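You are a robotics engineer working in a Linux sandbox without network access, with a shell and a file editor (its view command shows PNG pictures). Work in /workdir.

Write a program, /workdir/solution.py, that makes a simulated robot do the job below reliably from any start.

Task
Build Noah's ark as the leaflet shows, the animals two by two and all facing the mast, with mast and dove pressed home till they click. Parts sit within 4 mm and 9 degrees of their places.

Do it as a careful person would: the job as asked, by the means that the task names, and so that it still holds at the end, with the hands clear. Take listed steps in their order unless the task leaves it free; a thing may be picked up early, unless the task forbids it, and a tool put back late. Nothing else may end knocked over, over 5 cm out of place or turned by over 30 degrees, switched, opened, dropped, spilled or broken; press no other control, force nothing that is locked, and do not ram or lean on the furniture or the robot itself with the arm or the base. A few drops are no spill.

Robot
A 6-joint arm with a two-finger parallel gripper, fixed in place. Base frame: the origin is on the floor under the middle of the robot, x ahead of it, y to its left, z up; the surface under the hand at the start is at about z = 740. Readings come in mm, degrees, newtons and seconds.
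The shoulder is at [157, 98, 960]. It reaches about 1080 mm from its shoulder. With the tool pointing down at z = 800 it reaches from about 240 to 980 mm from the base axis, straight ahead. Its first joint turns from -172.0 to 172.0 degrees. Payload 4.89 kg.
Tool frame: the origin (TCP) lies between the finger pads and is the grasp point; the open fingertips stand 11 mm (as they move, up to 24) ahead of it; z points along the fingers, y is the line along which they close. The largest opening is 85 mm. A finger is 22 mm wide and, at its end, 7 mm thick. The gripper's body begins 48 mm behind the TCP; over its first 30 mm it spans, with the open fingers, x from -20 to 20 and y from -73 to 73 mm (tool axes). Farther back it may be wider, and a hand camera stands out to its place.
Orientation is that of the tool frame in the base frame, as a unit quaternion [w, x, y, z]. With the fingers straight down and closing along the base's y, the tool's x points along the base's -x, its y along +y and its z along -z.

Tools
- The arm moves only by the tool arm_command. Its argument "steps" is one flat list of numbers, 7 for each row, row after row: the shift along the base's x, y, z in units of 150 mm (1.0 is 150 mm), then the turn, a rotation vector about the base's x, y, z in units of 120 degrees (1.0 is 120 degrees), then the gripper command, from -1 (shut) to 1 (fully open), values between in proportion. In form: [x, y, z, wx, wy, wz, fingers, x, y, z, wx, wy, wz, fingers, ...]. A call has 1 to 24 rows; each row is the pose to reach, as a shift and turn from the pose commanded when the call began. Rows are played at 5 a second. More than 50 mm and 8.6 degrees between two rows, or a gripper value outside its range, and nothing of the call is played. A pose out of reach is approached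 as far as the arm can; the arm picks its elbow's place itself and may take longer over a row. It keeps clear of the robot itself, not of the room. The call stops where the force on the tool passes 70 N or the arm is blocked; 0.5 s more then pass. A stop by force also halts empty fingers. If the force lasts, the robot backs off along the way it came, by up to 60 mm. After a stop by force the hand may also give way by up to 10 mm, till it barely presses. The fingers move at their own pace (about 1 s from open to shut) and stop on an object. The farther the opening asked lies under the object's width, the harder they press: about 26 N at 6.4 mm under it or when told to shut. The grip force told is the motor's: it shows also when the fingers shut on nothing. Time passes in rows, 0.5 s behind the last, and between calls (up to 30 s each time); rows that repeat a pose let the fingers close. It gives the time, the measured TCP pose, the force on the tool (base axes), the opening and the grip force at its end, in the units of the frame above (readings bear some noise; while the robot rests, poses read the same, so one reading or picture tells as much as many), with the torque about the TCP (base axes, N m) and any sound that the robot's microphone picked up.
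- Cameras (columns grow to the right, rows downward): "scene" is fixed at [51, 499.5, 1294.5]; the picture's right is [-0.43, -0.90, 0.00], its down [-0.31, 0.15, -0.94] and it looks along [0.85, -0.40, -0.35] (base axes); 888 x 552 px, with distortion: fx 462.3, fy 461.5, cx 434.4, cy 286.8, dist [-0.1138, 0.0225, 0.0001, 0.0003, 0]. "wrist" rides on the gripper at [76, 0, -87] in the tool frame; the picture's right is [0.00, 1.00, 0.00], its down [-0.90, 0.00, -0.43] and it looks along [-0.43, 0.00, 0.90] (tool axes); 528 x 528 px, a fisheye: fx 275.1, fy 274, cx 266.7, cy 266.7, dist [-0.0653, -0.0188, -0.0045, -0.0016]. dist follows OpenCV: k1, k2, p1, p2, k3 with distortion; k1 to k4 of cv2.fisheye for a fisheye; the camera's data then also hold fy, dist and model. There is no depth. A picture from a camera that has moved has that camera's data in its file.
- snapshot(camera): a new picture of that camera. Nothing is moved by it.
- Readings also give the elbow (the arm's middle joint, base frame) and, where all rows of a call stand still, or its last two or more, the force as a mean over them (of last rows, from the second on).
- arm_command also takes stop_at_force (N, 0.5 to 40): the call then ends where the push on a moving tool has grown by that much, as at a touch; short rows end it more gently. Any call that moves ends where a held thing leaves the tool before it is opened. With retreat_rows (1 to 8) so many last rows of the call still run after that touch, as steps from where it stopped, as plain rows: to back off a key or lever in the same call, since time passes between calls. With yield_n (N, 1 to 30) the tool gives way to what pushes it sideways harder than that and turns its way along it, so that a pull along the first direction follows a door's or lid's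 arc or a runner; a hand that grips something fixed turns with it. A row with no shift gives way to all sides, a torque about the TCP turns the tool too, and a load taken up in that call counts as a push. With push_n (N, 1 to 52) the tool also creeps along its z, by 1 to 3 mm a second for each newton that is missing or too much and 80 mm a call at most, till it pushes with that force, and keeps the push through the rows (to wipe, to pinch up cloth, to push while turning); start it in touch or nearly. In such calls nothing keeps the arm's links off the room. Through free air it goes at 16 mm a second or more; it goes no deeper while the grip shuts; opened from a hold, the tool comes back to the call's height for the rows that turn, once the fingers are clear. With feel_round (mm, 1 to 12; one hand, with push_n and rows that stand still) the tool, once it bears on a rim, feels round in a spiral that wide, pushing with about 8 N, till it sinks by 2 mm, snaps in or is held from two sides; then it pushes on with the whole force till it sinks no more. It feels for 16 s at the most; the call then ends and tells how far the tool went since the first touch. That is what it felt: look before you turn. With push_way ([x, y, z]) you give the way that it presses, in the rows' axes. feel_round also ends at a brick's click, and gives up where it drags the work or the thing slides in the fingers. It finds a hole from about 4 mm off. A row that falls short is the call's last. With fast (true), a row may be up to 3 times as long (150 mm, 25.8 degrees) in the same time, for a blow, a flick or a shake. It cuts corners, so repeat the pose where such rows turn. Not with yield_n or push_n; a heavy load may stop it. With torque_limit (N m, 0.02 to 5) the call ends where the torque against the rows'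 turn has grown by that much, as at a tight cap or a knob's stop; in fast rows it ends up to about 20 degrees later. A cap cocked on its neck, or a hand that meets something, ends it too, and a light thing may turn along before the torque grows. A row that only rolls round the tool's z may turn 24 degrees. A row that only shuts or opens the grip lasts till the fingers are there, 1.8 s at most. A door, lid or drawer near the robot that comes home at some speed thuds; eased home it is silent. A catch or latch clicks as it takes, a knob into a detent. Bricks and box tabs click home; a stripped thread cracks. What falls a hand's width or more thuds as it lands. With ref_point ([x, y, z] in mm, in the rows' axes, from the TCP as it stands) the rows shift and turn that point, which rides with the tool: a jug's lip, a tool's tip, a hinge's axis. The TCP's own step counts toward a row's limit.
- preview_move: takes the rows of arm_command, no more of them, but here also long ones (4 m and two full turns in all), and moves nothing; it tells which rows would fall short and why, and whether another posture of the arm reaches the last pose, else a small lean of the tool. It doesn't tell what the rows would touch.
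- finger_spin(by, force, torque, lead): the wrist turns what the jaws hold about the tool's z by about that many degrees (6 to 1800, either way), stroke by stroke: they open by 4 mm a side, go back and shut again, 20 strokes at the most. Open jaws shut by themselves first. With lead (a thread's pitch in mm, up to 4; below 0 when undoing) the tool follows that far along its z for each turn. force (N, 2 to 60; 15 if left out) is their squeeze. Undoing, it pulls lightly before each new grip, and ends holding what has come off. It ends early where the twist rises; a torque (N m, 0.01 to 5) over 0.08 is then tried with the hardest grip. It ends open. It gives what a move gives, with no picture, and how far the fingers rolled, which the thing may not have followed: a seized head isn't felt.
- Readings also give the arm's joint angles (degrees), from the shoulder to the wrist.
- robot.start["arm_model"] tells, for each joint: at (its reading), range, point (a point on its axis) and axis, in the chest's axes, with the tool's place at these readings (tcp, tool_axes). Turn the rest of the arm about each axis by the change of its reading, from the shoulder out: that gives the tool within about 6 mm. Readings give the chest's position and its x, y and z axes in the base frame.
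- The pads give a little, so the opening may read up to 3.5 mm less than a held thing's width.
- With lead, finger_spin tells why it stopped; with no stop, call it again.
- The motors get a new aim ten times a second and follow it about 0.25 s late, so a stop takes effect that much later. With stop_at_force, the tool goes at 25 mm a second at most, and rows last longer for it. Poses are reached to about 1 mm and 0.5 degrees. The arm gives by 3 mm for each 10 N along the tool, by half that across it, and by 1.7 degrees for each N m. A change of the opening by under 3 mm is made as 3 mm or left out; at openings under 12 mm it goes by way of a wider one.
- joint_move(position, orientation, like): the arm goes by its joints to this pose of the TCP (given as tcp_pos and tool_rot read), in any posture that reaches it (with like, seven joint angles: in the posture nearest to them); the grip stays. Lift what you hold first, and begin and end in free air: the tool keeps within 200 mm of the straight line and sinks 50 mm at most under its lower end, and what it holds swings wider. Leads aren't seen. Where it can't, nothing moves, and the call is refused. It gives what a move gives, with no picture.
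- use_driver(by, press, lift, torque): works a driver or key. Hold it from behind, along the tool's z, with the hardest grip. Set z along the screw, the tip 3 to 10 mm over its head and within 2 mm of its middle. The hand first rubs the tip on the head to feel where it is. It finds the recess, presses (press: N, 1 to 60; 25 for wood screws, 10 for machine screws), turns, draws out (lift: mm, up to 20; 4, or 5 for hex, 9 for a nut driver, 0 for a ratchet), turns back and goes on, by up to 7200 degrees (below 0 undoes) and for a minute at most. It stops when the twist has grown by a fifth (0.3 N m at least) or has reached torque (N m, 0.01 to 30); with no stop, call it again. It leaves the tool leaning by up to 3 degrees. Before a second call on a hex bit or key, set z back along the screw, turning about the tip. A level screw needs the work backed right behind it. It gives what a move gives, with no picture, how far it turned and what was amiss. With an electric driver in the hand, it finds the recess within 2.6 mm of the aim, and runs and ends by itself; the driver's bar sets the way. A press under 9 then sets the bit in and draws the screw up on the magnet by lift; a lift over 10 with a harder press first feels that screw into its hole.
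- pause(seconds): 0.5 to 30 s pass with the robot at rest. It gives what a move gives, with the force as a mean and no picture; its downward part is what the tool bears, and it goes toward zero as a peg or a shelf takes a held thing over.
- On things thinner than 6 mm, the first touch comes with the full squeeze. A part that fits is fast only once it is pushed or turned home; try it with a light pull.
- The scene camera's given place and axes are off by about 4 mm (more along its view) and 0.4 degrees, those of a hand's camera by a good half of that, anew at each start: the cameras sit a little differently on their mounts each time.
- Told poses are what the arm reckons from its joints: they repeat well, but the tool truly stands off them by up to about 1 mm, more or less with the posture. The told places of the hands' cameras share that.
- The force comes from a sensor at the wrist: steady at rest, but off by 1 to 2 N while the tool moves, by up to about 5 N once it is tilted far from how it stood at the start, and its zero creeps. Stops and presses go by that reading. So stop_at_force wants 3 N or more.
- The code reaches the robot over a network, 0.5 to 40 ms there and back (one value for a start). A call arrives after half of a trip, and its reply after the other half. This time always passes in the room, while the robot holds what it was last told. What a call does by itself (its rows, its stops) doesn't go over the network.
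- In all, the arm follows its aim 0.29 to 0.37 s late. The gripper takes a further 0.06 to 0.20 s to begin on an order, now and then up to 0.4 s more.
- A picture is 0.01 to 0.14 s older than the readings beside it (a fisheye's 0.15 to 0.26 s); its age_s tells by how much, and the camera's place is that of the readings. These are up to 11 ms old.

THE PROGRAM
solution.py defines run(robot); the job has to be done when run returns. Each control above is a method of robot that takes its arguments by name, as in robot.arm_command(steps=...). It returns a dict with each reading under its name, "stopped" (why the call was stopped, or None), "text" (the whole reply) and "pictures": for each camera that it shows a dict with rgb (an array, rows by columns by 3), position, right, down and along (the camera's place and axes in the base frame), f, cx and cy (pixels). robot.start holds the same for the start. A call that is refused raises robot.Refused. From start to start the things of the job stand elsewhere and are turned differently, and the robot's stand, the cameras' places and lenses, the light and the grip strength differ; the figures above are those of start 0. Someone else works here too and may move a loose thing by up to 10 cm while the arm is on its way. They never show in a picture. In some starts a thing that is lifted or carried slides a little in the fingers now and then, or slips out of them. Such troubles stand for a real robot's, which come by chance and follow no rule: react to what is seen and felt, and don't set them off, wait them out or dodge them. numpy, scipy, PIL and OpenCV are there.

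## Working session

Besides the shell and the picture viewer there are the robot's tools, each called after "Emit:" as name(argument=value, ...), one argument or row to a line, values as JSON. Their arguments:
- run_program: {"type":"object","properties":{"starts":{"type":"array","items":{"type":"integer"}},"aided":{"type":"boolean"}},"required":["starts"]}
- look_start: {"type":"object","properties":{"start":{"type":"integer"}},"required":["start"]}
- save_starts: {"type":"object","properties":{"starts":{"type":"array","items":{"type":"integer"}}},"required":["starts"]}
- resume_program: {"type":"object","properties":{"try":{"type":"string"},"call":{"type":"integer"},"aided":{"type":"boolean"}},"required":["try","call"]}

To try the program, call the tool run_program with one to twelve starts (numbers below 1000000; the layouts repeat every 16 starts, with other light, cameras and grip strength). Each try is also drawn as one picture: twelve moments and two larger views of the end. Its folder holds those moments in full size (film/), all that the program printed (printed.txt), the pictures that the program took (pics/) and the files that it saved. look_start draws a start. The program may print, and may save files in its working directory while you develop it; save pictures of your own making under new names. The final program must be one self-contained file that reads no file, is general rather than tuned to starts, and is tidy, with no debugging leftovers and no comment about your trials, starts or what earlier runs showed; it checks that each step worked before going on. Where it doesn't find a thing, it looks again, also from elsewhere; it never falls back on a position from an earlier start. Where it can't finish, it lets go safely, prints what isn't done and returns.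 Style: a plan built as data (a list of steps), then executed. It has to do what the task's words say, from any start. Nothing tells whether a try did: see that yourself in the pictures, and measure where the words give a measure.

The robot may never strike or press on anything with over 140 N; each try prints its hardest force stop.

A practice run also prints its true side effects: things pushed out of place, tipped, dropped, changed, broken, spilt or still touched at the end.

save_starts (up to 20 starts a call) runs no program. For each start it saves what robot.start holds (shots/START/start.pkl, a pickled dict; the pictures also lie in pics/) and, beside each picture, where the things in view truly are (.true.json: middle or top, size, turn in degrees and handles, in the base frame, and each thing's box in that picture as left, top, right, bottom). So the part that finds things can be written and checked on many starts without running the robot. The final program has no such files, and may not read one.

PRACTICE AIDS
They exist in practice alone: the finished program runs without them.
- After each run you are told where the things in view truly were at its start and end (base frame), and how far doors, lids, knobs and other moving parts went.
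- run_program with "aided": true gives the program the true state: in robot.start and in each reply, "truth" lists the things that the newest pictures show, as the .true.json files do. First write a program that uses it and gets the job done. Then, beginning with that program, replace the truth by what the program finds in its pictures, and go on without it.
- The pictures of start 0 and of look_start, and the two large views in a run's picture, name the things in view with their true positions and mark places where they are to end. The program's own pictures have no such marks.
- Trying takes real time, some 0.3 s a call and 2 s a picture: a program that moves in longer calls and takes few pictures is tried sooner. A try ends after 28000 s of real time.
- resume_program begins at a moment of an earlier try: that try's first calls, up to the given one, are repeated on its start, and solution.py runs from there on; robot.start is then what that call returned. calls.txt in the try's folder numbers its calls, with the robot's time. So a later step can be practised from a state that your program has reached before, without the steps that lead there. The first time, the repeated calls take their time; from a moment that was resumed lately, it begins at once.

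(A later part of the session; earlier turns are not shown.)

View /workdir/v/a.jpg

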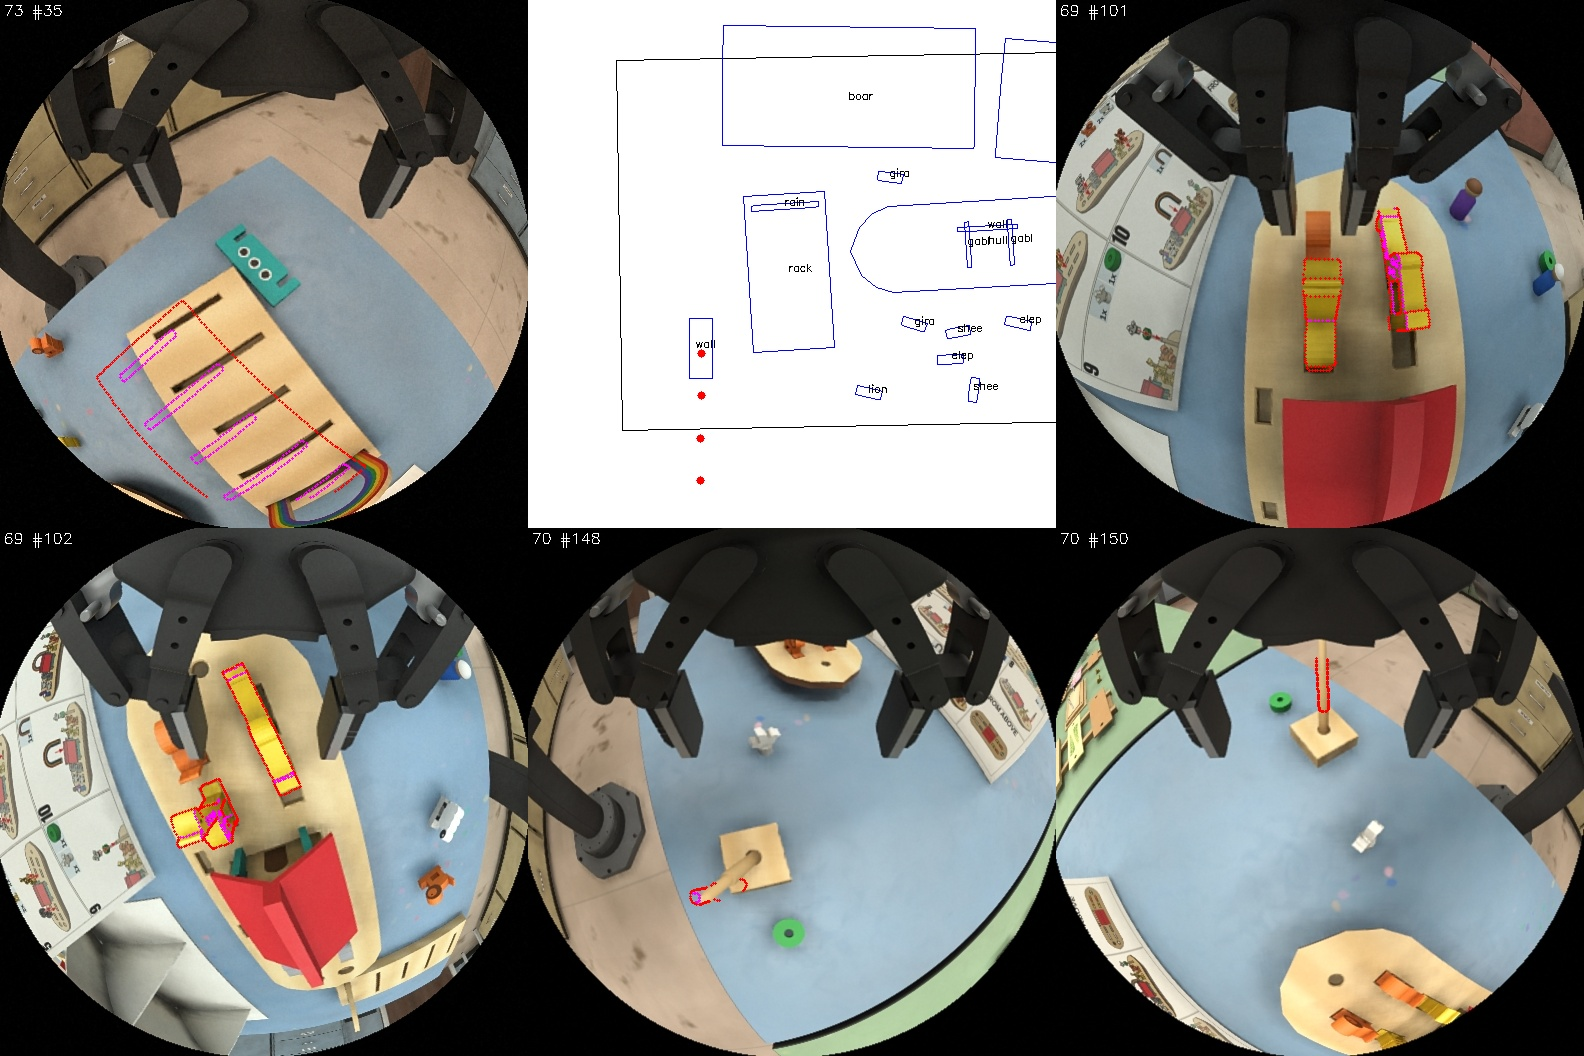

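```bash
cd /workdir && wc -l src/* && cat src/35_scene.py
```

```text
    26 src/00_head.py
   251 src/10_geom.py
   177 src/20_parts.py
   250 src/30_vision.py
   334 src/35_scene.py
   145 src/40_arm.py
   313 src/50_plan.py
   567 src/60_build.py
  2063 total
# ---------------------------------------------------------------- what stands where

@dataclass(eq=False)
class Thing:
    name: str
    pose: np.ndarray
    holder: "Thing" = None
    faced: bool = False
    turned: bool = False

    @property
    def shape(self):
        return shape_of(self.name)

    @property
    def middle(self):
        return apply(self.pose, self.shape.middle)

    def covers(self, point, margin=8.0):
        point = apply(inverse(self.pose), point)
        return bool((point > self.shape.low - margin).all() and (point < self.shape.high + margin).all())


class Scene:
    """The things on the table as the pictures have shown them."""

    CELL = 5.0
    CORNER = np.array([-100.0, -1100.0])
    GRID = np.indices((300, 460)).T * CELL + CORNER
    SLIDING = (9, 9, 0.05, 0, 0, 9)
    TUMBLED = (6, 6, 4, 9, 9, 12)
    LEVELS = (8, 25, DECK + 8, DECK + 25, DECK + 55)  # the heights at which a fallen part is looked for

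    def __init__(self):
        self.things, self.table = [], None

    def named(self, name):
        return [thing for thing in self.things if thing.name == name]

    def solids(self, *without):
        return [(thing.shape, thing.pose) for thing in self.things if thing not in without and thing.name != "board"]

    def move(self, thing, pose):
        """Moves a thing together with all that it holds."""
        change, thing.pose = pose @ inverse(thing.pose), pose
        for other in self.things:
            if other.holder is thing:
                self.move(other, change @ other.pose)

    def mosaic(self, views, images, height):
        """The mean of the images as seen on a level plane, from above."""
        points = np.dstack([self.GRID, np.full(self.GRID.shape[:2], TABLE_Z + height)])
        total, weight = np.zeros(self.GRID.shape[:2]), 0.02
        for view, image in zip(views, images):
            pixels = view.project(points)
            share = sample(view.open, pixels) * (250 / np.linalg.norm(points - view.pose[:3, 3], axis=2)) ** 2
            total, weight = total + sample(image, pixels) * share, weight + share
        return np.float32(total / weight)

    def cells(self, points):
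        """The cells under the convex hull of some points."""
        mask = np.zeros(self.GRID.shape[:2], np.uint8)
        outline = cv2.convexHull(np.int32((points[:, :2] - self.CORNER) / self.CELL * 16))
        return cv2.fillConvexPoly(mask, outline, 1, shift=4)

    def find_table(self, views):
        bare = np.uint8(self.mosaic(views, [view.likeness(["table"]) for view in views], 0) > 0.6)
        count, labels = cv2.connectedComponents(cv2.morphologyEx(bare, cv2.MORPH_OPEN, np.ones((3, 3))))
        if count > 1:
            top = self.GRID[labels == np.bincount(labels.ravel())[1:].argmax() + 1]
            outline = cv2.boxPoints(cv2.minAreaRect(np.float32(top)))
            self.table = Shape(prism(outline, 2, TABLE_Z - 20, TABLE_Z), spacing=60)

    def find_flat(self, name, views, yaws):
        """The pose at which a broad thing's level top best stands out from the table, or None."""
        shape = shape_of(name)
        height = 0 if name == "board" else shape.high[2]
        outline = rectangle(0, 15, 420, 30) if name == "board" else shape.corners[:, :2]
        seen = self.mosaic(views, [view.likeness(COATS[name]) - view.likeness(["table"]) for view in views], height)
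        seen *= self.cells(self.table.corners)
        for thing in self.things if name != "hull" else ():
            seen *= 1 - self.cells(apply(thing.pose, thing.shape.corners))
        best, found, half = 0.42, None, int(np.linalg.norm(outline, axis=1).max() / self.CELL) + 7
        for yaw in yaws:
            inside = np.zeros((2 * half + 1,) * 2, np.float32)
            corners = (outline @ turn(z=yaw)[:2, :2].T) / self.CELL + half
            cv2.fillConvexPoly(inside, cv2.convexHull(np.int32(corners * 16)), 1, shift=4)
            border = cv2.dilate(inside, np.ones((9, 9))) - cv2.dilate(inside, np.ones((3, 3)))
            if name == "board":
                border *= (np.indices(inside.shape).T - half) @ turn(z=yaw)[:2, 1] < 5
            within, without = (cv2.filter2D(seen, -1, mask / mask.sum()) for mask in (inside, border))
            score = np.sqrt(within.clip(0) * (-without).clip(0))
            _, top, _, (column, row) = cv2.minMaxLoc(score)
            if top > best:
                best, found = top, shift(*self.GRID[row, column], TABLE_Z) @ turn(z=yaw)
        log("flat", name, best)
        return found

    def evidence(self, view, coat):
        """Per pixel: 1 where a coat shows that no known thing explains, -1 where the ground shows."""
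        table = view.draw(self.table, np.eye(4))
        layers = {paint: view.likeness([paint]) * (table if paint in ("pale", *WOOD) else 1) for paint in coat}
        for thing in self.things:
            board = thing.name == "board"
            for paint in coat:
                if paint in COATS[thing.name] + WOOD * board or thing.name in ROUND:
                    layers[paint] *= 1 - cv2.dilate(view.draw(thing.shape, thing.pose), None, iterations=1 + 7 * board)
        like = sum(layers.values()) + (self.litter(view) if coat == WOOD else 0)
        return cv2.morphologyEx(like, cv2.MORPH_OPEN, np.ones((3, 3))) - view.ground(coat)

    def litter(self, view):
        """The patches of the hull and the rack with edges that nothing known explains: wood on wood shows only so."""
        bare = np.zeros_like(view.open)
        for thing in self.named("hull") + self.named("rack"):
            for loop, value in [(thing.shape.faces[0], 1)] + [(hole, 0) for hole in thing.shape.marks]:
                cv2.fillPoly(bare, [np.int32(view.project(apply(thing.pose, subdivided(loop))).round())], value)
        for thing in self.things:
            if thing.name in GRIPS:
                bare &= 1 - view.draw(thing.shape, thing.pose)
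        edges = cv2.Canny(np.uint8(view.smooth), 50, 100) & cv2.erode(bare & view.open, np.ones((7, 7)))
        return cv2.morphologyEx(edges, cv2.MORPH_CLOSE, cv2.getStructuringElement(cv2.MORPH_ELLIPSE, (35, 35)))

    def peaks(self, views, images, heights, where):
        """Points among the given cells at which most views show the evidence."""
        seen = np.array([cv2.GaussianBlur(self.mosaic(views, images, height), (0, 0), 0.7) for height in heights])
        seen *= where
        while seen.max() > 0.12:
            layer, row, column = np.unravel_index(seen.argmax(), seen.shape)
            yield np.r_[self.GRID[row, column], TABLE_Z + heights[layer]]
            for image, height in zip(seen, heights):
                if abs(height - heights[layer]) < 25:
                    image[np.linalg.norm(self.GRID - self.GRID[row, column], axis=2) < 32] = 0

    @staticmethod
    def best_views(views, point, count=5):
        """The nearest views that show a point, from different sides."""
        pixels = [view.project(point + 12 * np.r_[np.eye(3), -np.eye(3)]) for view in views]
        worth = {view: sample(view.open, at[None]).mean() ** 2 / np.linalg.norm(view.pose[:3, 3] - point)
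                 for view, at in zip(views, pixels)}
        chosen = []
        while len(chosen) < count and max(worth.values(), default=0) > 1 / 900:
            chosen.append(max(worth, key=worth.get))
            way = unit(chosen[-1].pose[:3, 3] - point)
            worth = {view: value * min(1, 2.5 * np.linalg.norm(unit(view.pose[:3, 3] - point) - way))
                     for view, value in worth.items()}
        return chosen

    @staticmethod
    def slide(shape, pose, images, span):
        """Slides a pose over the table to where its silhouettes cover the most evidence; gives that sum too."""
        offsets = np.dstack([np.indices((21, 21)).T * span / 10 - span, np.zeros((21, 21))])
        middle, total = apply(pose, shape.middle), 0
        for view, image in images.items():
            scale = view.lens.focal[0] / np.linalg.norm(view.pose[:3, 3] - middle)
            half, room = int(shape.radius * scale * 1.15) + 2, int(span * scale * 1.5) + 2
            centre = view.project(middle)
            mask = view.draw(shape, pose, centre.round() - half, (2 * half + 1,) * 2)
            window = sample(image, np.indices((2 * (half + room) + 1,) * 2).T + centre.round() - half - room)
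            covered = cv2.matchTemplate(window, np.float32(mask), cv2.TM_CCORR)
            total = total + sample(covered, view.project(middle + offsets) - centre + room) / scale
        return total.max(), shift(*offsets[np.unravel_index(total.argmax(), total.shape)]) @ pose

    def guesses(self, name, point, images, fallen):
        """The likeliest poses of a part near a point."""
        shape, tries = shape_of(name), []
        for rest in rests_of(name)[:None if fallen else 1]:
            upright = abs(rest[2, 2]) > 0.99
            turns = 15 if upright and name in ROUND else 180 if upright and name in REVERSIBLE else 360
            for yaw in range(0, turns, 15):
                pose = shift(*point[:2], self.floor_at(point)) @ turn(z=yaw) @ rest
                tries.append(self.slide(shape, pose, images, max(20.0, shape.radius * 0.7)))
        poses = [pose for _, pose in sorted(tries, key=itemgetter(0), reverse=True)]
        return [self.slide(shape, pose, images, 8.0)[1] for pose in distinct(poses, 7 if fallen else 3)]

    @staticmethod
    def leaning_guesses(name, point, images):
        """Poses in any attitude whose silhouettes just fill the evidence near a point, by a narrowing random search."""
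        shape, chance, ways, patches = shape_of(name), np.random.default_rng(0), oval(0, 0, 1, count=16).T, []
        for view, image in images.items():
            scale, pixels = view.lens.focal[0] / np.linalg.norm(view.pose[:3, 3] - point), np.indices(image.shape).T
            patch = (image > 0.5) & (np.linalg.norm(pixels - view.project(point), axis=2) < 2 * shape.radius * scale)
            if patch.sum() > 20:
                off = (cv2.distanceTransform(np.uint8(~patch), cv2.DIST_L2, 3) / scale).clip(0, 20) * view.open
                patches.append((view, scale, off, np.quantile(pixels[patch] @ ways, 0.98, axis=0)))
        skin, poses = chance.permutation(shape.skin)[:100] - shape.middle, np.array([shift(*point)] * 90)
        for spread in np.geomspace(1.5, 0.04, 16) if patches else ():
            spins = Rotation.from_rotvec(chance.normal(0, spread, (90 * 20, 3))).as_matrix().reshape(90, 20, 3, 3)
            trials = poses[:, None].repeat(21, 1)
            trials[:, 1:, :3, :3] = spins @ trials[:, 1:, :3, :3]
            trials[:, 1:, :3, 3] += chance.normal(0, min(spread, 0.6) * shape.radius / 2.5, (90, 20, 3))
            clouds = (skin @ trials[..., :3, :3].swapaxes(2, 3) + trials[..., None, :3, 3]).reshape(-1, len(skin), 3)
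            misfit = 0
            for view, scale, off, extent in patches:
                pixels = view.project(np.float32(clouds))
                misfit += 2 * sample(off, pixels).mean(1) + (extent - (pixels @ ways).max(1)).clip(0).mean(1) / scale
            misfit = misfit.reshape(90, 21)
            poses = trials[np.arange(90), misfit.argmin(1)][misfit.min(1).argsort()]
        return distinct(poses @ shift(*-shape.middle), 8)

    def judge(self, name, pose, images, fallen):
        """A guess fitted to the pictures: how well it explains them (0 to 1), and the thing."""
        shape, views = shape_of(name), list(images)
        freedom, reaches = (self.TUMBLED, (8, 6, 4, 3, 2)) if fallen else (self.SLIDING, (6, 4, 2))
        pose, share = fit(name, pose, views, freedom, self.solids(), reaches)
        for rest in rests_of(name) if fallen else ():
            settled = self.settled(name, pose, rest)
            if max(apart(settled, unrolled(name, pose))) < 12:
                settled, fair = fit(name, settled, views, self.SLIDING, self.solids(), (3, 2))
                if fair + 0.08 > share:
                    pose, share = settled, fair + 0.08
        sunk = apply(pose, shape.corners)[:, 2].min() < TABLE_Z - 7
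        quality = 0.0 if sunk else (share + self.overlap(shape, pose, images)) / 2
        if COATS[name] == ("pale",):
            shades = np.concatenate([view.tints[view.draw(shape, pose) * images[view] > 0.5, 2] for view in views])
            whiteness = (shades + 0.12).sum() / (len(shades) + 1)
            quality -= np.clip(whiteness if name == "elephant" else -whiteness, 0, 0.12)
        return quality, Thing(name, unrolled(name, pose))

    def settled(self, name, pose, rest):
        """The pose in which a part lies squarely in one of its rests that is nearest to a pose."""
        middle = apply(pose, shape_of(name).middle)
        return shift(*middle[:2], self.floor_at(middle)) @ turn(z=yaw_of(unrolled(name, pose) @ inverse(rest))) @ rest

    def overlap(self, shape, pose, images):
        """How well the silhouettes agree with the evidence in and round them (0 to 1)."""
        right, wrong = 0.0, 1.0
        for view, image in images.items():
            mask = view.draw(shape, pose)
            inside, around = image[(mask & view.open) > 0], image[cv2.dilate(mask, np.ones((17, 17))) > mask]
            in_sight = view.in_sight(apply(pose, shape.skin[::9]), self.solids()).mean()
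            impossible = max(inside.clip(0).sum() - in_sight * len(inside), 0)
            right += inside.clip(0).sum() - impossible
            wrong += impossible + around.clip(0).sum() - inside.clip(None, 0).sum() + 0.15 * (1 - abs(inside)).sum()
        return right / (right + wrong)

    def floor_at(self, point):
        """The height of the table, or of the broad thing on it, under a point."""
        for thing in self.named("hull") + self.named("rack"):
            outline = cv2.convexHull(np.float32(apply(thing.pose, thing.shape.corners)[:, :2]))
            top = thing.pose[2, 3] + thing.shape.high[2]
            overhang = -cv2.pointPolygonTest(outline, tuple(map(float, point[:2])), True)
            if point[2] > top - 12 and overhang < np.clip((point[2] - top) / 3, 0, 8):
                return top
        return TABLE_Z

    def find_parts(self, names, views, fallen=False, seats=()):
        """Adds those of the named parts that the views show standing about, or also lying about or in their seats."""
        where = self.cells(self.table.corners)
        for thing in self.named("board"):
            where &= 1 - self.cells(apply(thing.pose, thing.shape.corners))
        guessers = [partial(self.guesses, fallen=fallen)] + ([self.leaning_guesses] if fallen else [])
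        for coat in sorted({COATS[name] for name in names}, key=lambda coat: (coat == ("pale",), coat)):
            wanted = [name for name in names if COATS[name] == coat]
            images = {view: self.evidence(view, coat) * view.open for view in views}

            def near(point):
                return {view: images[view] for view in self.best_views(views, point)}

            heights = self.LEVELS if fallen else [min(shape_of(name).middle[2] for name in wanted)]
            peaks = islice(self.peaks(views, list(images.values()), heights, where), len(wanted) + 4)
            found = [self.judge(seat.name, seat.pose, near(seat.middle), True)
                     for seat in seats if seat.name in wanted and near(seat.middle)]
            hints = [thing.middle for quality, thing in found if quality > 0.35]
            for point in chain(peaks, hints):
                chosen = near(point)
                for guess in guessers if len(chosen) >= (2 if fallen else 1) else ():
                    if not any(quality > 0.8 and thing.covers(point) for quality, thing in found):
                        found += [self.judge(name, pose, chosen, fallen)
                                  for name in sorted(set(wanted)) for pose in guess(name, point, chosen)]
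            added = []
            for quality, thing in sorted(found, key=lambda pair: -pair[0]):
                alone = all(np.linalg.norm(thing.middle - other.middle) > 22 for other in added)
                if quality > 0.6 and alone and thing.name in wanted:
                    log("  found", thing.name, thing.middle, yaw_of(thing.pose), thing.pose[2, :3], quality)
                    wanted.remove(thing.name)
                    added.append(thing)
            self.things += added

    def find_stowed(self, holder_name, names, views):
        """Adds the rack or the stand, unless it is known, and those of the named parts that stand in it."""
        if not self.named(holder_name):
            pose = self.find_flat(holder_name, views, range(0, 180, 4))
            if pose is None:
                return
            pose, share = fit_surely(holder_name, pose, self.best_views(views, pose[:3, 3]), self.SLIDING)
            log("holder", holder_name, pose[:3, 3], share)
            if share < 0.4:
                return
            ends = [pose @ turn(z=spin) for spin in (0, 180)]
            self.things.append(Thing(holder_name, max(ends, key=lambda end: self._rainbow_at(end, views))))
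        holder, names = self.named(holder_name)[0], list(names)
        for name, y in STOWED[holder_name]:
            part = Thing(name, holder.pose @ shift(0, y, STOWED_AT), holder)
            if name in names and all(np.linalg.norm(part.middle - other.middle) > 20 for other in self.named(name)):
                close, play = self.best_views(views, part.middle), (2, 1, 0.3, 0.5, 0.3, 1)
                part.pose, share = fit(name, part.pose, close, play, self.solids(), (3, 2), part.pose)
                log("  stowed", name, share)
                if share > 0.58:
                    names.remove(name)
                    self.things.append(part)

    @staticmethod
    def _rainbow_at(rack, views):
        pose = rack @ shift(0, dict(STOWED["rack"])["rainbow"], STOWED_AT)
        return sum((view.draw(shape_of("rainbow"), pose) * view.likeness(STRIPES)).sum() for view in views)

    def find_boards(self, views, yaw):
        for _ in range(3):
            pose = self.find_flat("board", views, yaw + np.arange(-20, 21, 2))
            if pose is None:
                return
            self.things.append(Thing("board", pose))

    def remove(self, thing):
        """Forgets a thing and all that it holds."""
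        self.things.remove(thing)
        for other in [other for other in self.things if other.holder is thing]:
            self.remove(other)

    def shows(self, view, thing):
        """Whether the other things leave most of a thing in sight."""
        return view.in_sight(apply(thing.pose, thing.shape.skin[::9]), self.solids(thing)).mean() > 0.5

    def gone(self, view):
        """The things in whose place a view shows the bare table."""
        bare, gone = view.likeness(["table"]), []
        for thing in self.things:
            if thing.holder is None and thing.name != "board":
                mask = view.draw(thing.shape, thing.pose)
                if bare[(mask & view.open) > 0].sum() > max(0.35 * mask.sum(), 150):
                    gone.append(thing)
        return gone
```

```bash
cd /workdir && cat src/60_build.py
```

```text
# ---------------------------------------------------------------- the job

@dataclass(frozen=True)
class Step:
    """A part and its place."""
    part: str
    at: tuple  # where its foot goes, in the hull's axes
    yaw: float = 0.0
    on: str = "hull"  # what has to be in place before it
    rim: float = 10.0  # how much higher it stands just beside its place
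    depth: float = 10.0  # how far it has to come straight down
    catches: int = 0  # how many catches have to hold afterwards

    def seats(self, hull):
        """The poses in which the part is rightly in place."""
        every = 30 if self.part in FACELESS else 180 if self.part in REVERSIBLE else 360
        return [hull @ shift(*self.at) @ turn(z=self.yaw + spin) for spin in range(0, 360, every)]

    def is_met(self, hull, pose):
        """Whether a pose of the part is near enough to one of these."""
        half_up = shape_of(self.part).middle * Z
        x, y, z = apply(inverse(hull) @ pose, half_up) - half_up - self.at
        angle = tilt_of(pose) if self.part in FACELESS else min(apart(seat, pose)[1] for seat in self.seats(hull))
        if np.hypot(x, y) < 15: log("   placed", self.part, np.array([x, y, z]), angle)
        return np.hypot(x, y) < 3.5 and abs(z) < 5 and angle < 7


PLAN = [
    Step("gable", (36, 0, 36), yaw=90),
    Step("gable", (-36, 0, 36), yaw=90),
    Step("wall", (0, 26, 46), on="gable", rim=19, depth=42),
    Step("wall", (0, -26, 46), on="gable", rim=19, depth=42),
    Step("roof", (0, 0, 77), on="wall", rim=0),
    Step("giraffe", (88, 27, 36)),
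    Step("giraffe", (88, -27, 36)),
    Step("elephant", (-88, 27, 36)),
    Step("elephant", (-88, -27, 36)),
    Step("lion", (141, 27, 36)),
    Step("lion", (141, -27, 36)),
    Step("sheep", (-141, 27, 36)),
    Step("sheep", (-141, -27, 36)),
    Step("purple doll", (-187, 21, 36)),
    Step("blue doll", (-187, -21, 36)),
    Step("mast", (187, 0, 36), catches=1),
    Step("ring", (187, 0, 118), on="mast", rim=44, depth=44, catches=1),
    Step("dove", (187, 0, 150), on="ring", rim=12, depth=12, catches=2),
    Step("rainbow", (0, 60, 36)),
]

# Tool poses for pictures: bearings from the robot for the first look, then x, y, z, yaw and lean about the hull.
FIRST_BEARINGS = ((-25, 20, 65), (75, 40, 5, -30, -65), (-45, -10, 25, 60))
CALIBRATION = ((-140, -20, 190, 0, 0), (-100, -20, 150, 90, 0), (0, -60, 170, 90, 25), (0, -20, 170, -160, 0),
               (100, -20, 150, 90, 0), (140, -20, 190, 180, 0))
SURVEY = ((300, 0, 230, 60, 0), (450, -190, 210, 90, 0), (230, -190, 210, 90, 0), (10, -190, 210, 90, 0),
          (-210, -190, 210, 90, 0), (-430, -190, 210, 90, 0), (-280, 0, 230, 90, 0))
INSPECTION = ((0, 30, 250, 90, 0), (-150, -60, 160, 70, 15), (0, -90, 170, 90, 25), (150, -70, 210, 105, 20))
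PARKED = ((0, -170, 300, 90, 0),)
# The same about any point of the table, with x away from the robot.
AROUND = ((20, -50, 190, 100, 0), (-70, 0, 190, 0, 5), (20, 50, 190, -100, 0))
# The sides from which a doll's face is looked for.
FACE_SIDES = (0, 70, 135, -70, -135)
# Where a part that is caught on a rim is tried next: along and across the fingers.
PROBES = ((0, 0), (0, 0), (1.5, 0), (-1.5, 0), (0, 1.5), (0, -1.5), (3, 0), (-3, 0))
ATTEMPTS, ROUNDS = 20, 3


@dataclass
class Place:
    """A pose in a holder's axes, or on the table where there is no holder."""
    holder: Thing
    local: np.ndarray
    rim: float = 0.0
    depth: float = 0.0
    catches: int = 0

    @property
    def pose(self):
        return self.holder.pose @ self.local if self.holder else self.local


class Builder:
    """Carries out the steps."""

    def __init__(self, robot):
        self.robot, self.arm, self.eye, self.scene = robot, Arm(robot), Eye(), Scene()
        self.hull, self.done, self.lost_at, self.drags = None, {}, [], Counter()
        self.held = self.grasp = self.in_hand = self.came_from = None

    # ---- moving and looking

    def planner(self, part=None, ignored=()):
        return Planner(self.scene, self.arm.links, part or self.held, ignored)

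    def travel(self, goal, opening=None):
        """Goes up, across and down to a pose."""
        arm, boxes = self.arm, hand_boxes(min(self.arm.gap, Arm.OPEN))
        if self.held:
            corners = apply(self.in_hand, self.held.shape.corners)
            corners = np.r_[corners, corners - 6 * arm.pose[2, :3]]
            boxes = np.r_[boxes, [(corners.min(0), corners.max(0))]]
        elif opening is not None:
            boxes = np.r_[boxes, hand_boxes(opening), hand_boxes((opening + arm.gap) / 2)]
        up, across, down = self.planner().way(arm.pose, goal, boxes)
        if opening is not None and abs(opening - arm.gap) > 10 and apart(arm.pose, up[-1])[0] > 5:
            self.check(arm.play(up))
        else:
            across = up + up[-1:] + across
        self.check(arm.play(across + across[-1:] + down, opening))

    def check(self, stopped=None):
        """Raises if a move was stopped or the held part is gone."""
        if stopped:
            log("STOP", stopped, self.arm.gap, self.arm.reply.get("heard"))
            self.arm.rest()
        if self.held and self.arm.gap < 2.5:
            self.lose(self.held, (self.arm.pose @ self.in_hand)[:3, 3])
            raise Trouble("it is not in the fingers")
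        if stopped:
            raise Trouble(stopped)

    def lose(self, thing, where=None):
        """Forgets a thing, and notes where to look for it."""
        if thing in self.scene.things:
            log("LOST", thing.name, thing.middle if where is None else where)
            self.scene.remove(thing)
            self.lost_at.append(thing.middle if where is None else where)
        self.done = {step: part for step, part in self.done.items() if part in self.scene.things}
        if thing is self.held:
            self.held = None

    def picture(self):
        self.arm.rest()
        self.check()
        if self.held:
            self.held.pose = self.arm.measured @ self.in_hand
        picture = self.robot.snapshot(camera="wrist")["pictures"]["wrist"]
        return self.eye.place(View(picture, self.arm.measured, min(self.arm.gap, Arm.OPEN)))

    def look(self):
        """A picture, after which the things that have left their places are forgotten."""
        view = self.picture()
        for thing in self.scene.gone(view):
            if thing not in (self.held, self.hull):
                self.lose(thing)
        return view

    def reach(self, pose):
        """Goes to a pose for a picture, or as near as the arm can; tells whether it got there."""
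        inward, held = unit(self.arm.links.root[:2] - pose[:2, 3]), self.held
        for back, up in ((0, 0), (0, 25), (30, 0), (-30, 25), (30, 60), (70, 0), (-70, 40), (120, 40), (200, 80)):
            goal = shift(*back * inward, up) @ pose
            if self.arm.links.joints(goal) is not None and self.planner().clear([goal], hand_boxes(Arm.OPEN), [12]):
                try:
                    self.travel(goal, None if held else Arm.OPEN)
                    return True
                except Trouble:
                    if self.held is not held:
                        raise
        return False

    def views_from(self, poses):
        return [self.look() for pose in poses if self.reach(pose)]

    def views_round(self, point):
        frame = shift(*point[:2], TABLE_Z) @ turn(z=bearing_of(point))
        return self.views_from([frame @ hand_at(row[:3], *row[3:]) for row in AROUND])

    def front(self):
        """The hull's pose, turned so that its y points away from the robot."""
        hull = self.hull.pose
        return hull if hull[:2, 1] @ hull[:2, 3] > 0 else hull @ turn(z=180)

    def stations(self, table):
        return [self.front() @ hand_at(row[:3], *row[3:]) for row in table]

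    # ---- finding things

    def find_hull(self):
        """Finds the hull and calibrates the camera on it; gives the views that this took."""
        scene = self.scene
        for bearings in FIRST_BEARINGS:
            scene.things = []
            views = self.views_from([turn(z=bearing) @ hand_at((560, 0, TABLE_Z + 360), 0) for bearing in bearings])
            scene.find_table(views)
            pose = scene.find_flat("hull", views, range(0, 180, 3)) if scene.table else None
            if pose is None:
                continue
            self.hull = Thing("hull", pose)
            scene.things.append(self.hull)
            close = self.views_from(self.stations(CALIBRATION))
            if len(close) > 2:
                pose, _ = max((self.eye.calibrate(close, pose @ turn(z=spin)) for spin in (0, 180)), key=itemgetter(1))
                self.hull.pose, share = self.eye.calibrate(close, pose)
                log("hull", share, self.hull.pose[:3, 3], yaw_of(self.hull.pose))
                if share > 0.75:
                    return [self.eye.place(view) for view in views] + close
        raise Trouble("the hull is not to be seen")

    def survey(self):
        """Finds everything on the table."""
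        views = self.find_hull() + self.views_from(self.stations(SURVEY))
        self.scene.find_table(views)
        self.scene.find_boards(views, yaw_of(self.front()))
        self.find_missing(views, False)

    def missing(self):
        known = Counter(thing.name for thing in self.scene.things)
        return list((Counter(step.part for step in PLAN) - known).elements())

    def find_missing(self, views, fallen):
        for holder in STOWED:
            self.scene.find_stowed(holder, self.missing(), views)
        seats = [Thing(step.part, step.seats(self.hull.pose)[0] @ turn(x=lean))
                 for step, lean in product(PLAN, (0, -9, 9)) if fallen and step not in self.done]
        self.scene.find_parts(self.missing(), views, fallen, seats)

    def search(self, name):
        """Looks for lost things where they were last, and all over the table if the named part is still lacking."""
        views = []
        for point in islice(self.lost_at, 5):
            if self.missing():
                views += self.views_round(point)
                self.find_missing(views, True)
                if self.hull.covers(point, 130):
                    self.review(views, point)
        self.lost_at.clear()
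        if not self.loose(name):
            self.find_missing(views + self.views_from(self.stations(SURVEY + INSPECTION)), True)
        if not self.loose(name):
            raise Hopeless("it is not to be found")

    def loose(self, name):
        return [thing for thing in self.scene.named(name) if thing not in self.done.values()]

    def refit(self, thing, views, freedom=(5, 5, 0, 0, 0, 3), enough=0.5):
        """Corrects a thing's pose by close views; tells whether they show it there."""
        freedom = (*freedom[:5], 0 if thing.name in ROUND and abs(thing.pose[2, 2]) > 0.9 else freedom[5])
        pose, share = fit_surely(thing.name, thing.pose, views, freedom, self.scene.solids(thing))
        log("   refit", thing.name, (inverse(thing.pose) @ pose)[:3, 3], turn_between(np.eye(4), inverse(thing.pose) @ pose), share)
        if share > enough:
            self.scene.move(thing, pose)
        return share > enough

    def find_hull_again(self):
        scene, hull = self.scene, self.hull
        views = self.views_from([shift(z=90) @ pose for pose in self.stations(SURVEY[2:5] + INSPECTION[:1])])
        pose = scene.find_flat("hull", views, yaw_of(hull.pose) + np.arange(-45, 46, 3))
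        if pose is not None:
            pose, share = fit("hull", pose, views, (9, 9, 0, 0, 0, 5), reaches=(10, 6, 3, 2))
            log("hull again", share, pose[:3, 3] - hull.pose[:3, 3])
            if share > 0.4:
                scene.move(hull, pose)

    def find_face(self, doll):
        """Looks round a doll until its eyes show, and turns its pose to them; tells whether they did."""
        best, bearing = 0.0, bearing_of(doll.middle)
        facing = (yaw_of(doll.pose) - bearing) % 360 - 180
        for side in sorted(FACE_SIDES, key=lambda side: abs(side - facing)) if doll.faced else FACE_SIDES:
            frame = shift(*doll.pose[:3, 3]) @ turn(z=bearing + side)
            for view in self.views_from([frame @ hand_at((-50, 0, 75), 0, 12 * (abs(side) < 90))]):
                if doll not in self.scene.things or not self.refit(doll, [view]):
                    self.lose(doll)
                    raise Trouble("it has been moved")
                contrast, yaw = eyes(view, doll.pose)
                log("   eyes", side, contrast, yaw_of(doll.pose) + yaw)
                if contrast > best:
                    best, doll.pose = contrast, doll.pose @ turn(z=yaw)
            if best > 0.2:
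                break
        return best > 0.1

    # ---- handling a part

    def pick(self, thing, grasp):
        arm, holder, before = self.arm, thing.holder, thing.pose
        self.travel(hover(thing.name, before, before @ grasp.approach, grasp.slanting), grasp.opening)
        view = self.look()
        if thing not in self.scene.things or not self.refit(holder or thing, [view], (5, 5, 0, 0, 0, 8)):
            self.lose(thing if holder in (None, self.hull) else holder)
            raise Trouble("it is not where it was seen")
        if max(apart(before, thing.pose)) > 5:
            raise Trouble("it has been moved")
        tool, way_out = thing.pose @ grasp.approach, self.planner(thing).way_out()
        above = hover(thing.name, thing.pose, tool, grasp.slanting)
        if arm.feel(tool, 5, 5, above) and apart(arm.measured, tool)[0] > 2.5:
            log("   met", arm.force, arm.measured[:3, 3] - tool[:3, 3])
            arm.move(above, 20)
            self.lose(thing)
            raise Trouble("the fingers met something")
        arm.grip(0)
        log("   grip", arm.gap, grasp.width, arm.force, (inverse(arm.measured) @ tool)[:3, 3])
        if arm.gap < 2.5 or abs(arm.gap - grasp.width) > 2.5 + grasp.width / 10:
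            arm.grip(grasp.opening)
            arm.move(above, 20)
            self.lose(thing)
            raise Trouble("the fingers missed it")
        self.in_hand = shift(*(inverse(arm.measured) @ tool)[:3, 3] * (1, 0, 1)) @ inverse(grasp.tool)
        stowed = holder not in (None, self.hull)
        self.came_from = Place(holder, inverse(holder.pose) @ thing.pose, 17, 17) if stowed else None
        self.held, self.grasp, thing.holder = thing, grasp, None
        self.done = {step: part for step, part in self.done.items() if part is not thing}
        self.check(arm.move(way_out @ arm.pose, 8))

    def drag(self, thing, move):
        """Draws a part along under the lightly pressing fingertips."""
        arm, (start, end) = self.arm, (pose @ move.grasp.tool for pose in (thing.pose, move.pose))
        self.travel(hover(thing.name, thing.pose, start), 0)
        self.lose(thing, apply(move.pose, thing.shape.middle))
        if arm.feel(shift(z=-5) @ start, step=2.5) and apart(arm.measured, start)[0] < 5:
            arm.play([arm.pose] * 2 + arm.line(end @ inverse(start) @ arm.pose, 4), push_n=4, push_way=[0, 0, -1])
            log("dragged", arm.measured[:3, 3] - end[:3, 3], arm.force, arm.reply["stopped"])
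        self.check(arm.move(shift(z=40) @ arm.pose, 10))

    def weigh_up(self, view):
        """Looks whether the part has turned in the fingers; a mere slide is left to touch."""
        name, pose, others = self.held.name, view.tool @ self.in_hand, self.scene.solids(self.held)
        frame = shift(*view.tool[:3, 3]) @ turn(z=yaw_of(view.tool))
        slid, share = max((fit(name, shift(z=-slide) @ pose, [view], (0.1, 0.3, 4, 0.2, 0.2, 0.3), others, frame=frame)
                           for slide in (0, 6, 12)), key=lambda pair: pair[1])
        turned, better = fit(name, slid, [view], (4, 0.3, 6, 0.2, 10, 0.3), others, (10, 6, 4, 2), frame)
        log("   in hand", slid[2, 3] - pose[2, 3], share, (change := inverse(frame) @ turned @ inverse(pose) @ frame)[:3, 3], turn_between(np.eye(4), change), better, share < min(0.7, better - 0.12))
        if better > 0.7 and (share < min(0.7, better - 0.12) or not self.grasp.exact):
            self.in_hand = inverse(view.tool) @ turned

    def tool_for(self, pose, above=0.0):
        return shift(z=above) @ pose @ inverse(self.in_hand)

    def height_over(self, place):
        return (self.arm.measured @ self.in_hand)[2, 3] - place.pose[2, 3]

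    def put(self, place):
        """Puts the held part in a place and lets go of it; a catch that lets go at that is pressed home again."""
        arm, thing = self.arm, self.held
        self.line_up(place)
        for _ in range(5):
            self.lower(place)
            arm.grip(arm.gap + RELEASE_ROOM)
            arm.rest()
            if arm.catches >= place.catches:
                break
            arm.grip(0)
        else:
            arm.grip(arm.gap + RELEASE_ROOM)
        self.held, thing.pose, thing.holder = None, place.pose, place.holder
        back = arm.pose @ shift(z=-34)
        if not place.holder and arm.links.joints(shift(z=25) @ hover(thing.name, thing.pose, back)) is not None:
            self.check(arm.move(back, 7))
        self.check(arm.move(hover(thing.name, thing.pose, arm.pose), 15))

    def line_up(self, place):
        """Brings the held part over a place, and looks at both."""
        for _ in range(3):
            self.travel(self.tool_for(place.pose, place.depth + 25))
            view = self.look()
            self.weigh_up(view)
            if not place.holder or self.refit(place.holder, [view], enough=0.6):
                return
            self.find_hull_again()
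        raise Trouble("its place is not to be seen")

    def lower(self, place):
        """Lowers the held part until it is home, feeling for the way in."""
        arm = self.arm
        if not place.holder:
            arm.feel(self.tool_for(place.pose, -0.7), step=1.8)
            arm.rest()
            return self.check()
        for x, y in PROBES:
            aim = shift(*unit(arm.pose[:2, 0]) * x + arm.pose[:2, 1] * y) @ self.tool_for(place.pose, -4)
            arm.feel(aim)
            log("   feel", x, y, bool(arm.reply["stopped"]), arm.force, (inverse(place.pose) @ arm.measured @ self.in_hand)[:3, 3])
            self.check()
            before = np.inf
            while 2 < self.height_over(place) < before - 1:
                before = self.height_over(place)
                arm.press(8)
                log("   ease", arm.force, (inverse(place.pose) @ arm.measured @ self.in_hand)[:3, 3], turn_between(aim, arm.measured))
                self.check()
            if self.height_over(place) > max(4, place.rim / 2.5) + place.catches:
                self.sound(place)
                self.line_up(place)
                continue
            for force in (26, 34):
                if arm.catches < place.catches:
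                    arm.press(force)
                    self.check()
            if arm.catches >= place.catches:
                return
            self.check(arm.move(shift(z=5) @ arm.pose))
        self.check(arm.move(self.tool_for(place.pose, place.depth + 25), 10))
        raise Trouble("it does not go home")

    def sound(self, place):
        """Measures how far the part has slid down in the fingers by standing it on the rim beside its place."""
        arm = self.arm
        above = shift(z=place.rim + 4) @ arm.measured
        beside = shift(*6.5 * place.holder.pose[:3, 0 if place.holder is self.hull else 1]) @ above
        self.check(arm.play(arm.line(above, 8) + [above] * 2 + arm.line(beside, 4, above)))
        if arm.feel(shift(z=-place.rim - 12) @ beside):
            slide = self.height_over(place) - place.rim
            log("   sounded", slide)
            self.in_hand = shift(*-slide * arm.pose[2, :3]) @ self.in_hand
        self.check(arm.move(shift(z=10) @ arm.pose, 8))

    def let_go(self):
        """Puts the held part back where it was stowed, or on a free spot, or else down on what lies below."""
        if self.came_from:
            with suppress(Trouble):
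                self.put(self.came_from)
        if self.held:
            planner, hold = self.planner(), (inverse(self.in_hand), self.grasp.opening)
            spots = planner.free_spots(rest_near(self.held.name, self.arm.pose @ self.in_hand))
            for spot in islice((spot for spot in spots if self.held and planner.access(spot, *hold) < np.inf), 4):
                with suppress(Trouble):
                    self.put(Place(None, spot))
        if self.held:
            above = self.arm.pose
            with suppress(Trouble):
                self.arm.feel(shift(z=TABLE_Z - above[2, 3]) @ above)
                self.arm.grip(self.arm.gap + RELEASE_ROOM)
                self.lose(self.held, self.arm.pose[:3, 3])
                self.arm.move(above, 15)

    # ---- the steps

    def in_place(self, step, thing, views):
        """Whether some views show a part in the step's place; it takes more than one to tell its height."""
        seen = self.refit(thing, views, (2, 2, 3, 3, 3, 3) if len(views) > 1 else (1, 1, 0, 1, 1, 1.5), 0.6)
        return seen and step.is_met(self.hull.pose, thing.pose)

    def check_face(self, doll, place):
        """Raises if a doll has turned about its axis on the way to its place."""
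        spin = yaw_of(inverse(place.pose) @ doll.pose) if self.find_face(doll) else 0
        doll.pose = place.pose @ turn(z=spin)
        log("   face", spin)
        if abs(spin) > 5.5:
            raise Trouble("it has turned in the fingers")

    def detour(self, thing):
        """Looks for a doll's face, and gives poses to stand it in for a better look while that is not known."""
        if thing.name not in DOLLS or thing.faced or tilt_of(thing.pose) > 30:
            return []
        if tilt_of(thing.pose) > 3 or thing.pose[2, 3] > TABLE_Z + 3:
            return self.planner(thing).free_spots(rests_of(thing.name)[0])
        thing.faced, thing.turned = self.find_face(thing) or thing.turned, True
        return [] if thing.faced else [thing.pose @ turn(z=spin) for spin in (180, 130, -130, 90, -90)]

    def choose(self, step):
        """A part for a step and its next move, to its place or on the way there; None if none can be handled."""
        for thing in sorted(self.loose(step.part), key=lambda part: -tilt_of(part.pose) // 20):
            seats = step.seats(self.hull.pose)
            goals = self.detour(thing) or seats
            move = self.planner(thing).next_move(goals)
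            if move and any(move.pose is seat for seat in seats):
                seat = inverse(self.hull.pose) @ move.pose
                return thing, move.grasp, Place(self.hull, seat, step.rim, step.depth, step.catches)
            if move:
                return thing, move.grasp, Place(None, move.pose)
        return None

    def in_the_way(self, part, goals):
        """The fewest neighbours that have to go before a part can be brought to one of the goals."""
        fixed = [thing for step, thing in self.done.items() if step.catches or self.is_built_on(step)]
        gaps = {thing: min(apart(thing.pose, pose)[0] for pose in (part.pose, goals[0]))
                for thing in self.scene.things if thing.name in GRIPS and thing not in (part, *fixed)}
        near = [thing for thing in gaps if gaps[thing] < 150]
        if not self.planner(part, near).next_move(goals):
            return []
        for thing in sorted(near, key=lambda other: (not other.holder, -gaps[other])):
            fewer = [other for other in near if other is not thing]
            near = fewer if self.planner(part, fewer).next_move(goals) else near
        return near

    def make_room(self, step):
        """Takes away a neighbour that keeps the hand from a step's part, or drags that part into the open."""
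        part = self.loose(step.part)[0]
        neighbours = self.in_the_way(part, step.seats(self.hull.pose))
        log("in the way", [t.name for t in neighbours])
        if all(thing.holder for thing in neighbours) and self.drags[step] < 3:
            move = self.planner(part).drag()
            if move:
                self.drags[step] += 1
                return self.drag(part, move)
        for thing in neighbours:
            move = self.planner(thing).move_away(part.middle)
            if move:
                self.pick(thing, move.grasp)
                return self.put(Place(None, move.pose))
        raise Hopeless("there is no way to grasp it")

    def advance(self, step):
        """Makes one move toward a step, and counts the step as done once its part is seen in place."""
        self.search(step.part)
        for thing in self.loose(step.part) if step.part not in DOLLS and self.arm.catches >= step.catches else ():
            if step.is_met(self.hull.pose, thing.pose):
                self.done[step], thing.holder = thing, self.hull
                return None
        choice = self.choose(step)
        if not choice:
            return self.make_room(step)
        thing, grasp, place = choice
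        log(thing.name, "t", self.arm.reply["t"], "grasp", grasp.tool[:3, 3], grasp.width, grasp.cost, place.pose[:3, 3], place.pose[2, :3], bool(place.holder))
        self.pick(thing, grasp)
        self.put(place)
        if place.holder:
            if not self.in_place(step, thing, [self.look()]):
                thing.pose = place.pose
                if not self.in_place(step, thing, self.views_round(thing.middle)):
                    self.lose(thing)
                    raise Trouble("it does not sit right")
            if thing.name in DOLLS:
                self.check_face(thing, place)
            self.done[step] = thing

    def is_built_on(self, step):
        return any(later.on == step.part for later in self.done)

    def is_due(self, step):
        return step not in self.done and all(other in self.done for other in PLAN if other.part == step.on)

    def work_through(self):
        """Always works at the first step that is not done, until each is done or has had its attempts."""
        attempts = dict.fromkeys(PLAN, ATTEMPTS)
        while step := next((step for step in PLAN if attempts[step] and self.is_due(step)), None):
            while attempts[step] and self.is_due(step):
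                attempts[step] -= 1
                try:
                    self.advance(step)
                except Trouble as trouble:
                    print(f"{step.part}: {trouble}")
                    if self.held:
                        self.let_go()
                    if isinstance(trouble, Hopeless):
                        attempts[step] = 0

    def review(self, views, point=None):
        """Forgets the placed parts, all or those near a point, that some views show out of place."""
        if not self.refit(self.hull, views):
            self.find_hull_again()
        for step, thing in [pair for pair in self.done.items() if not self.is_built_on(pair[0])]:
            close = self.scene.best_views(views, thing.middle) if point is None or thing.covers(point, 110) else []
            if any(self.scene.shows(view, thing) for view in close) and not self.in_place(step, thing, close):
                print(f"{step.part}: it is out of place")
                self.lose(thing)

    def inspect(self):
        """Looks the ark over; steps whose parts are not in place, or not held fast, count as undone again."""
        self.review(self.views_from(self.stations(INSPECTION)))
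        for step in [step for step in PLAN if step in self.done and step.catches > self.arm.catches][-1:]:
            print(f"{step.part}: a catch has let go")
            del self.done[step]


def run(robot):
    builder = Builder(robot)
    try:
        builder.survey()
        for _ in range(ROUNDS):
            builder.work_through()
            builder.inspect()
            if len(builder.done) == len(PLAN):
                break
        builder.reach(*builder.stations(PARKED))
    except Trouble as trouble:
        print(f"Stopped: {trouble}")
    undone = [step.part for step in PLAN if step not in builder.done]
    print("Not in place: " + ", ".join(undone) if undone else "The ark is built.")
```

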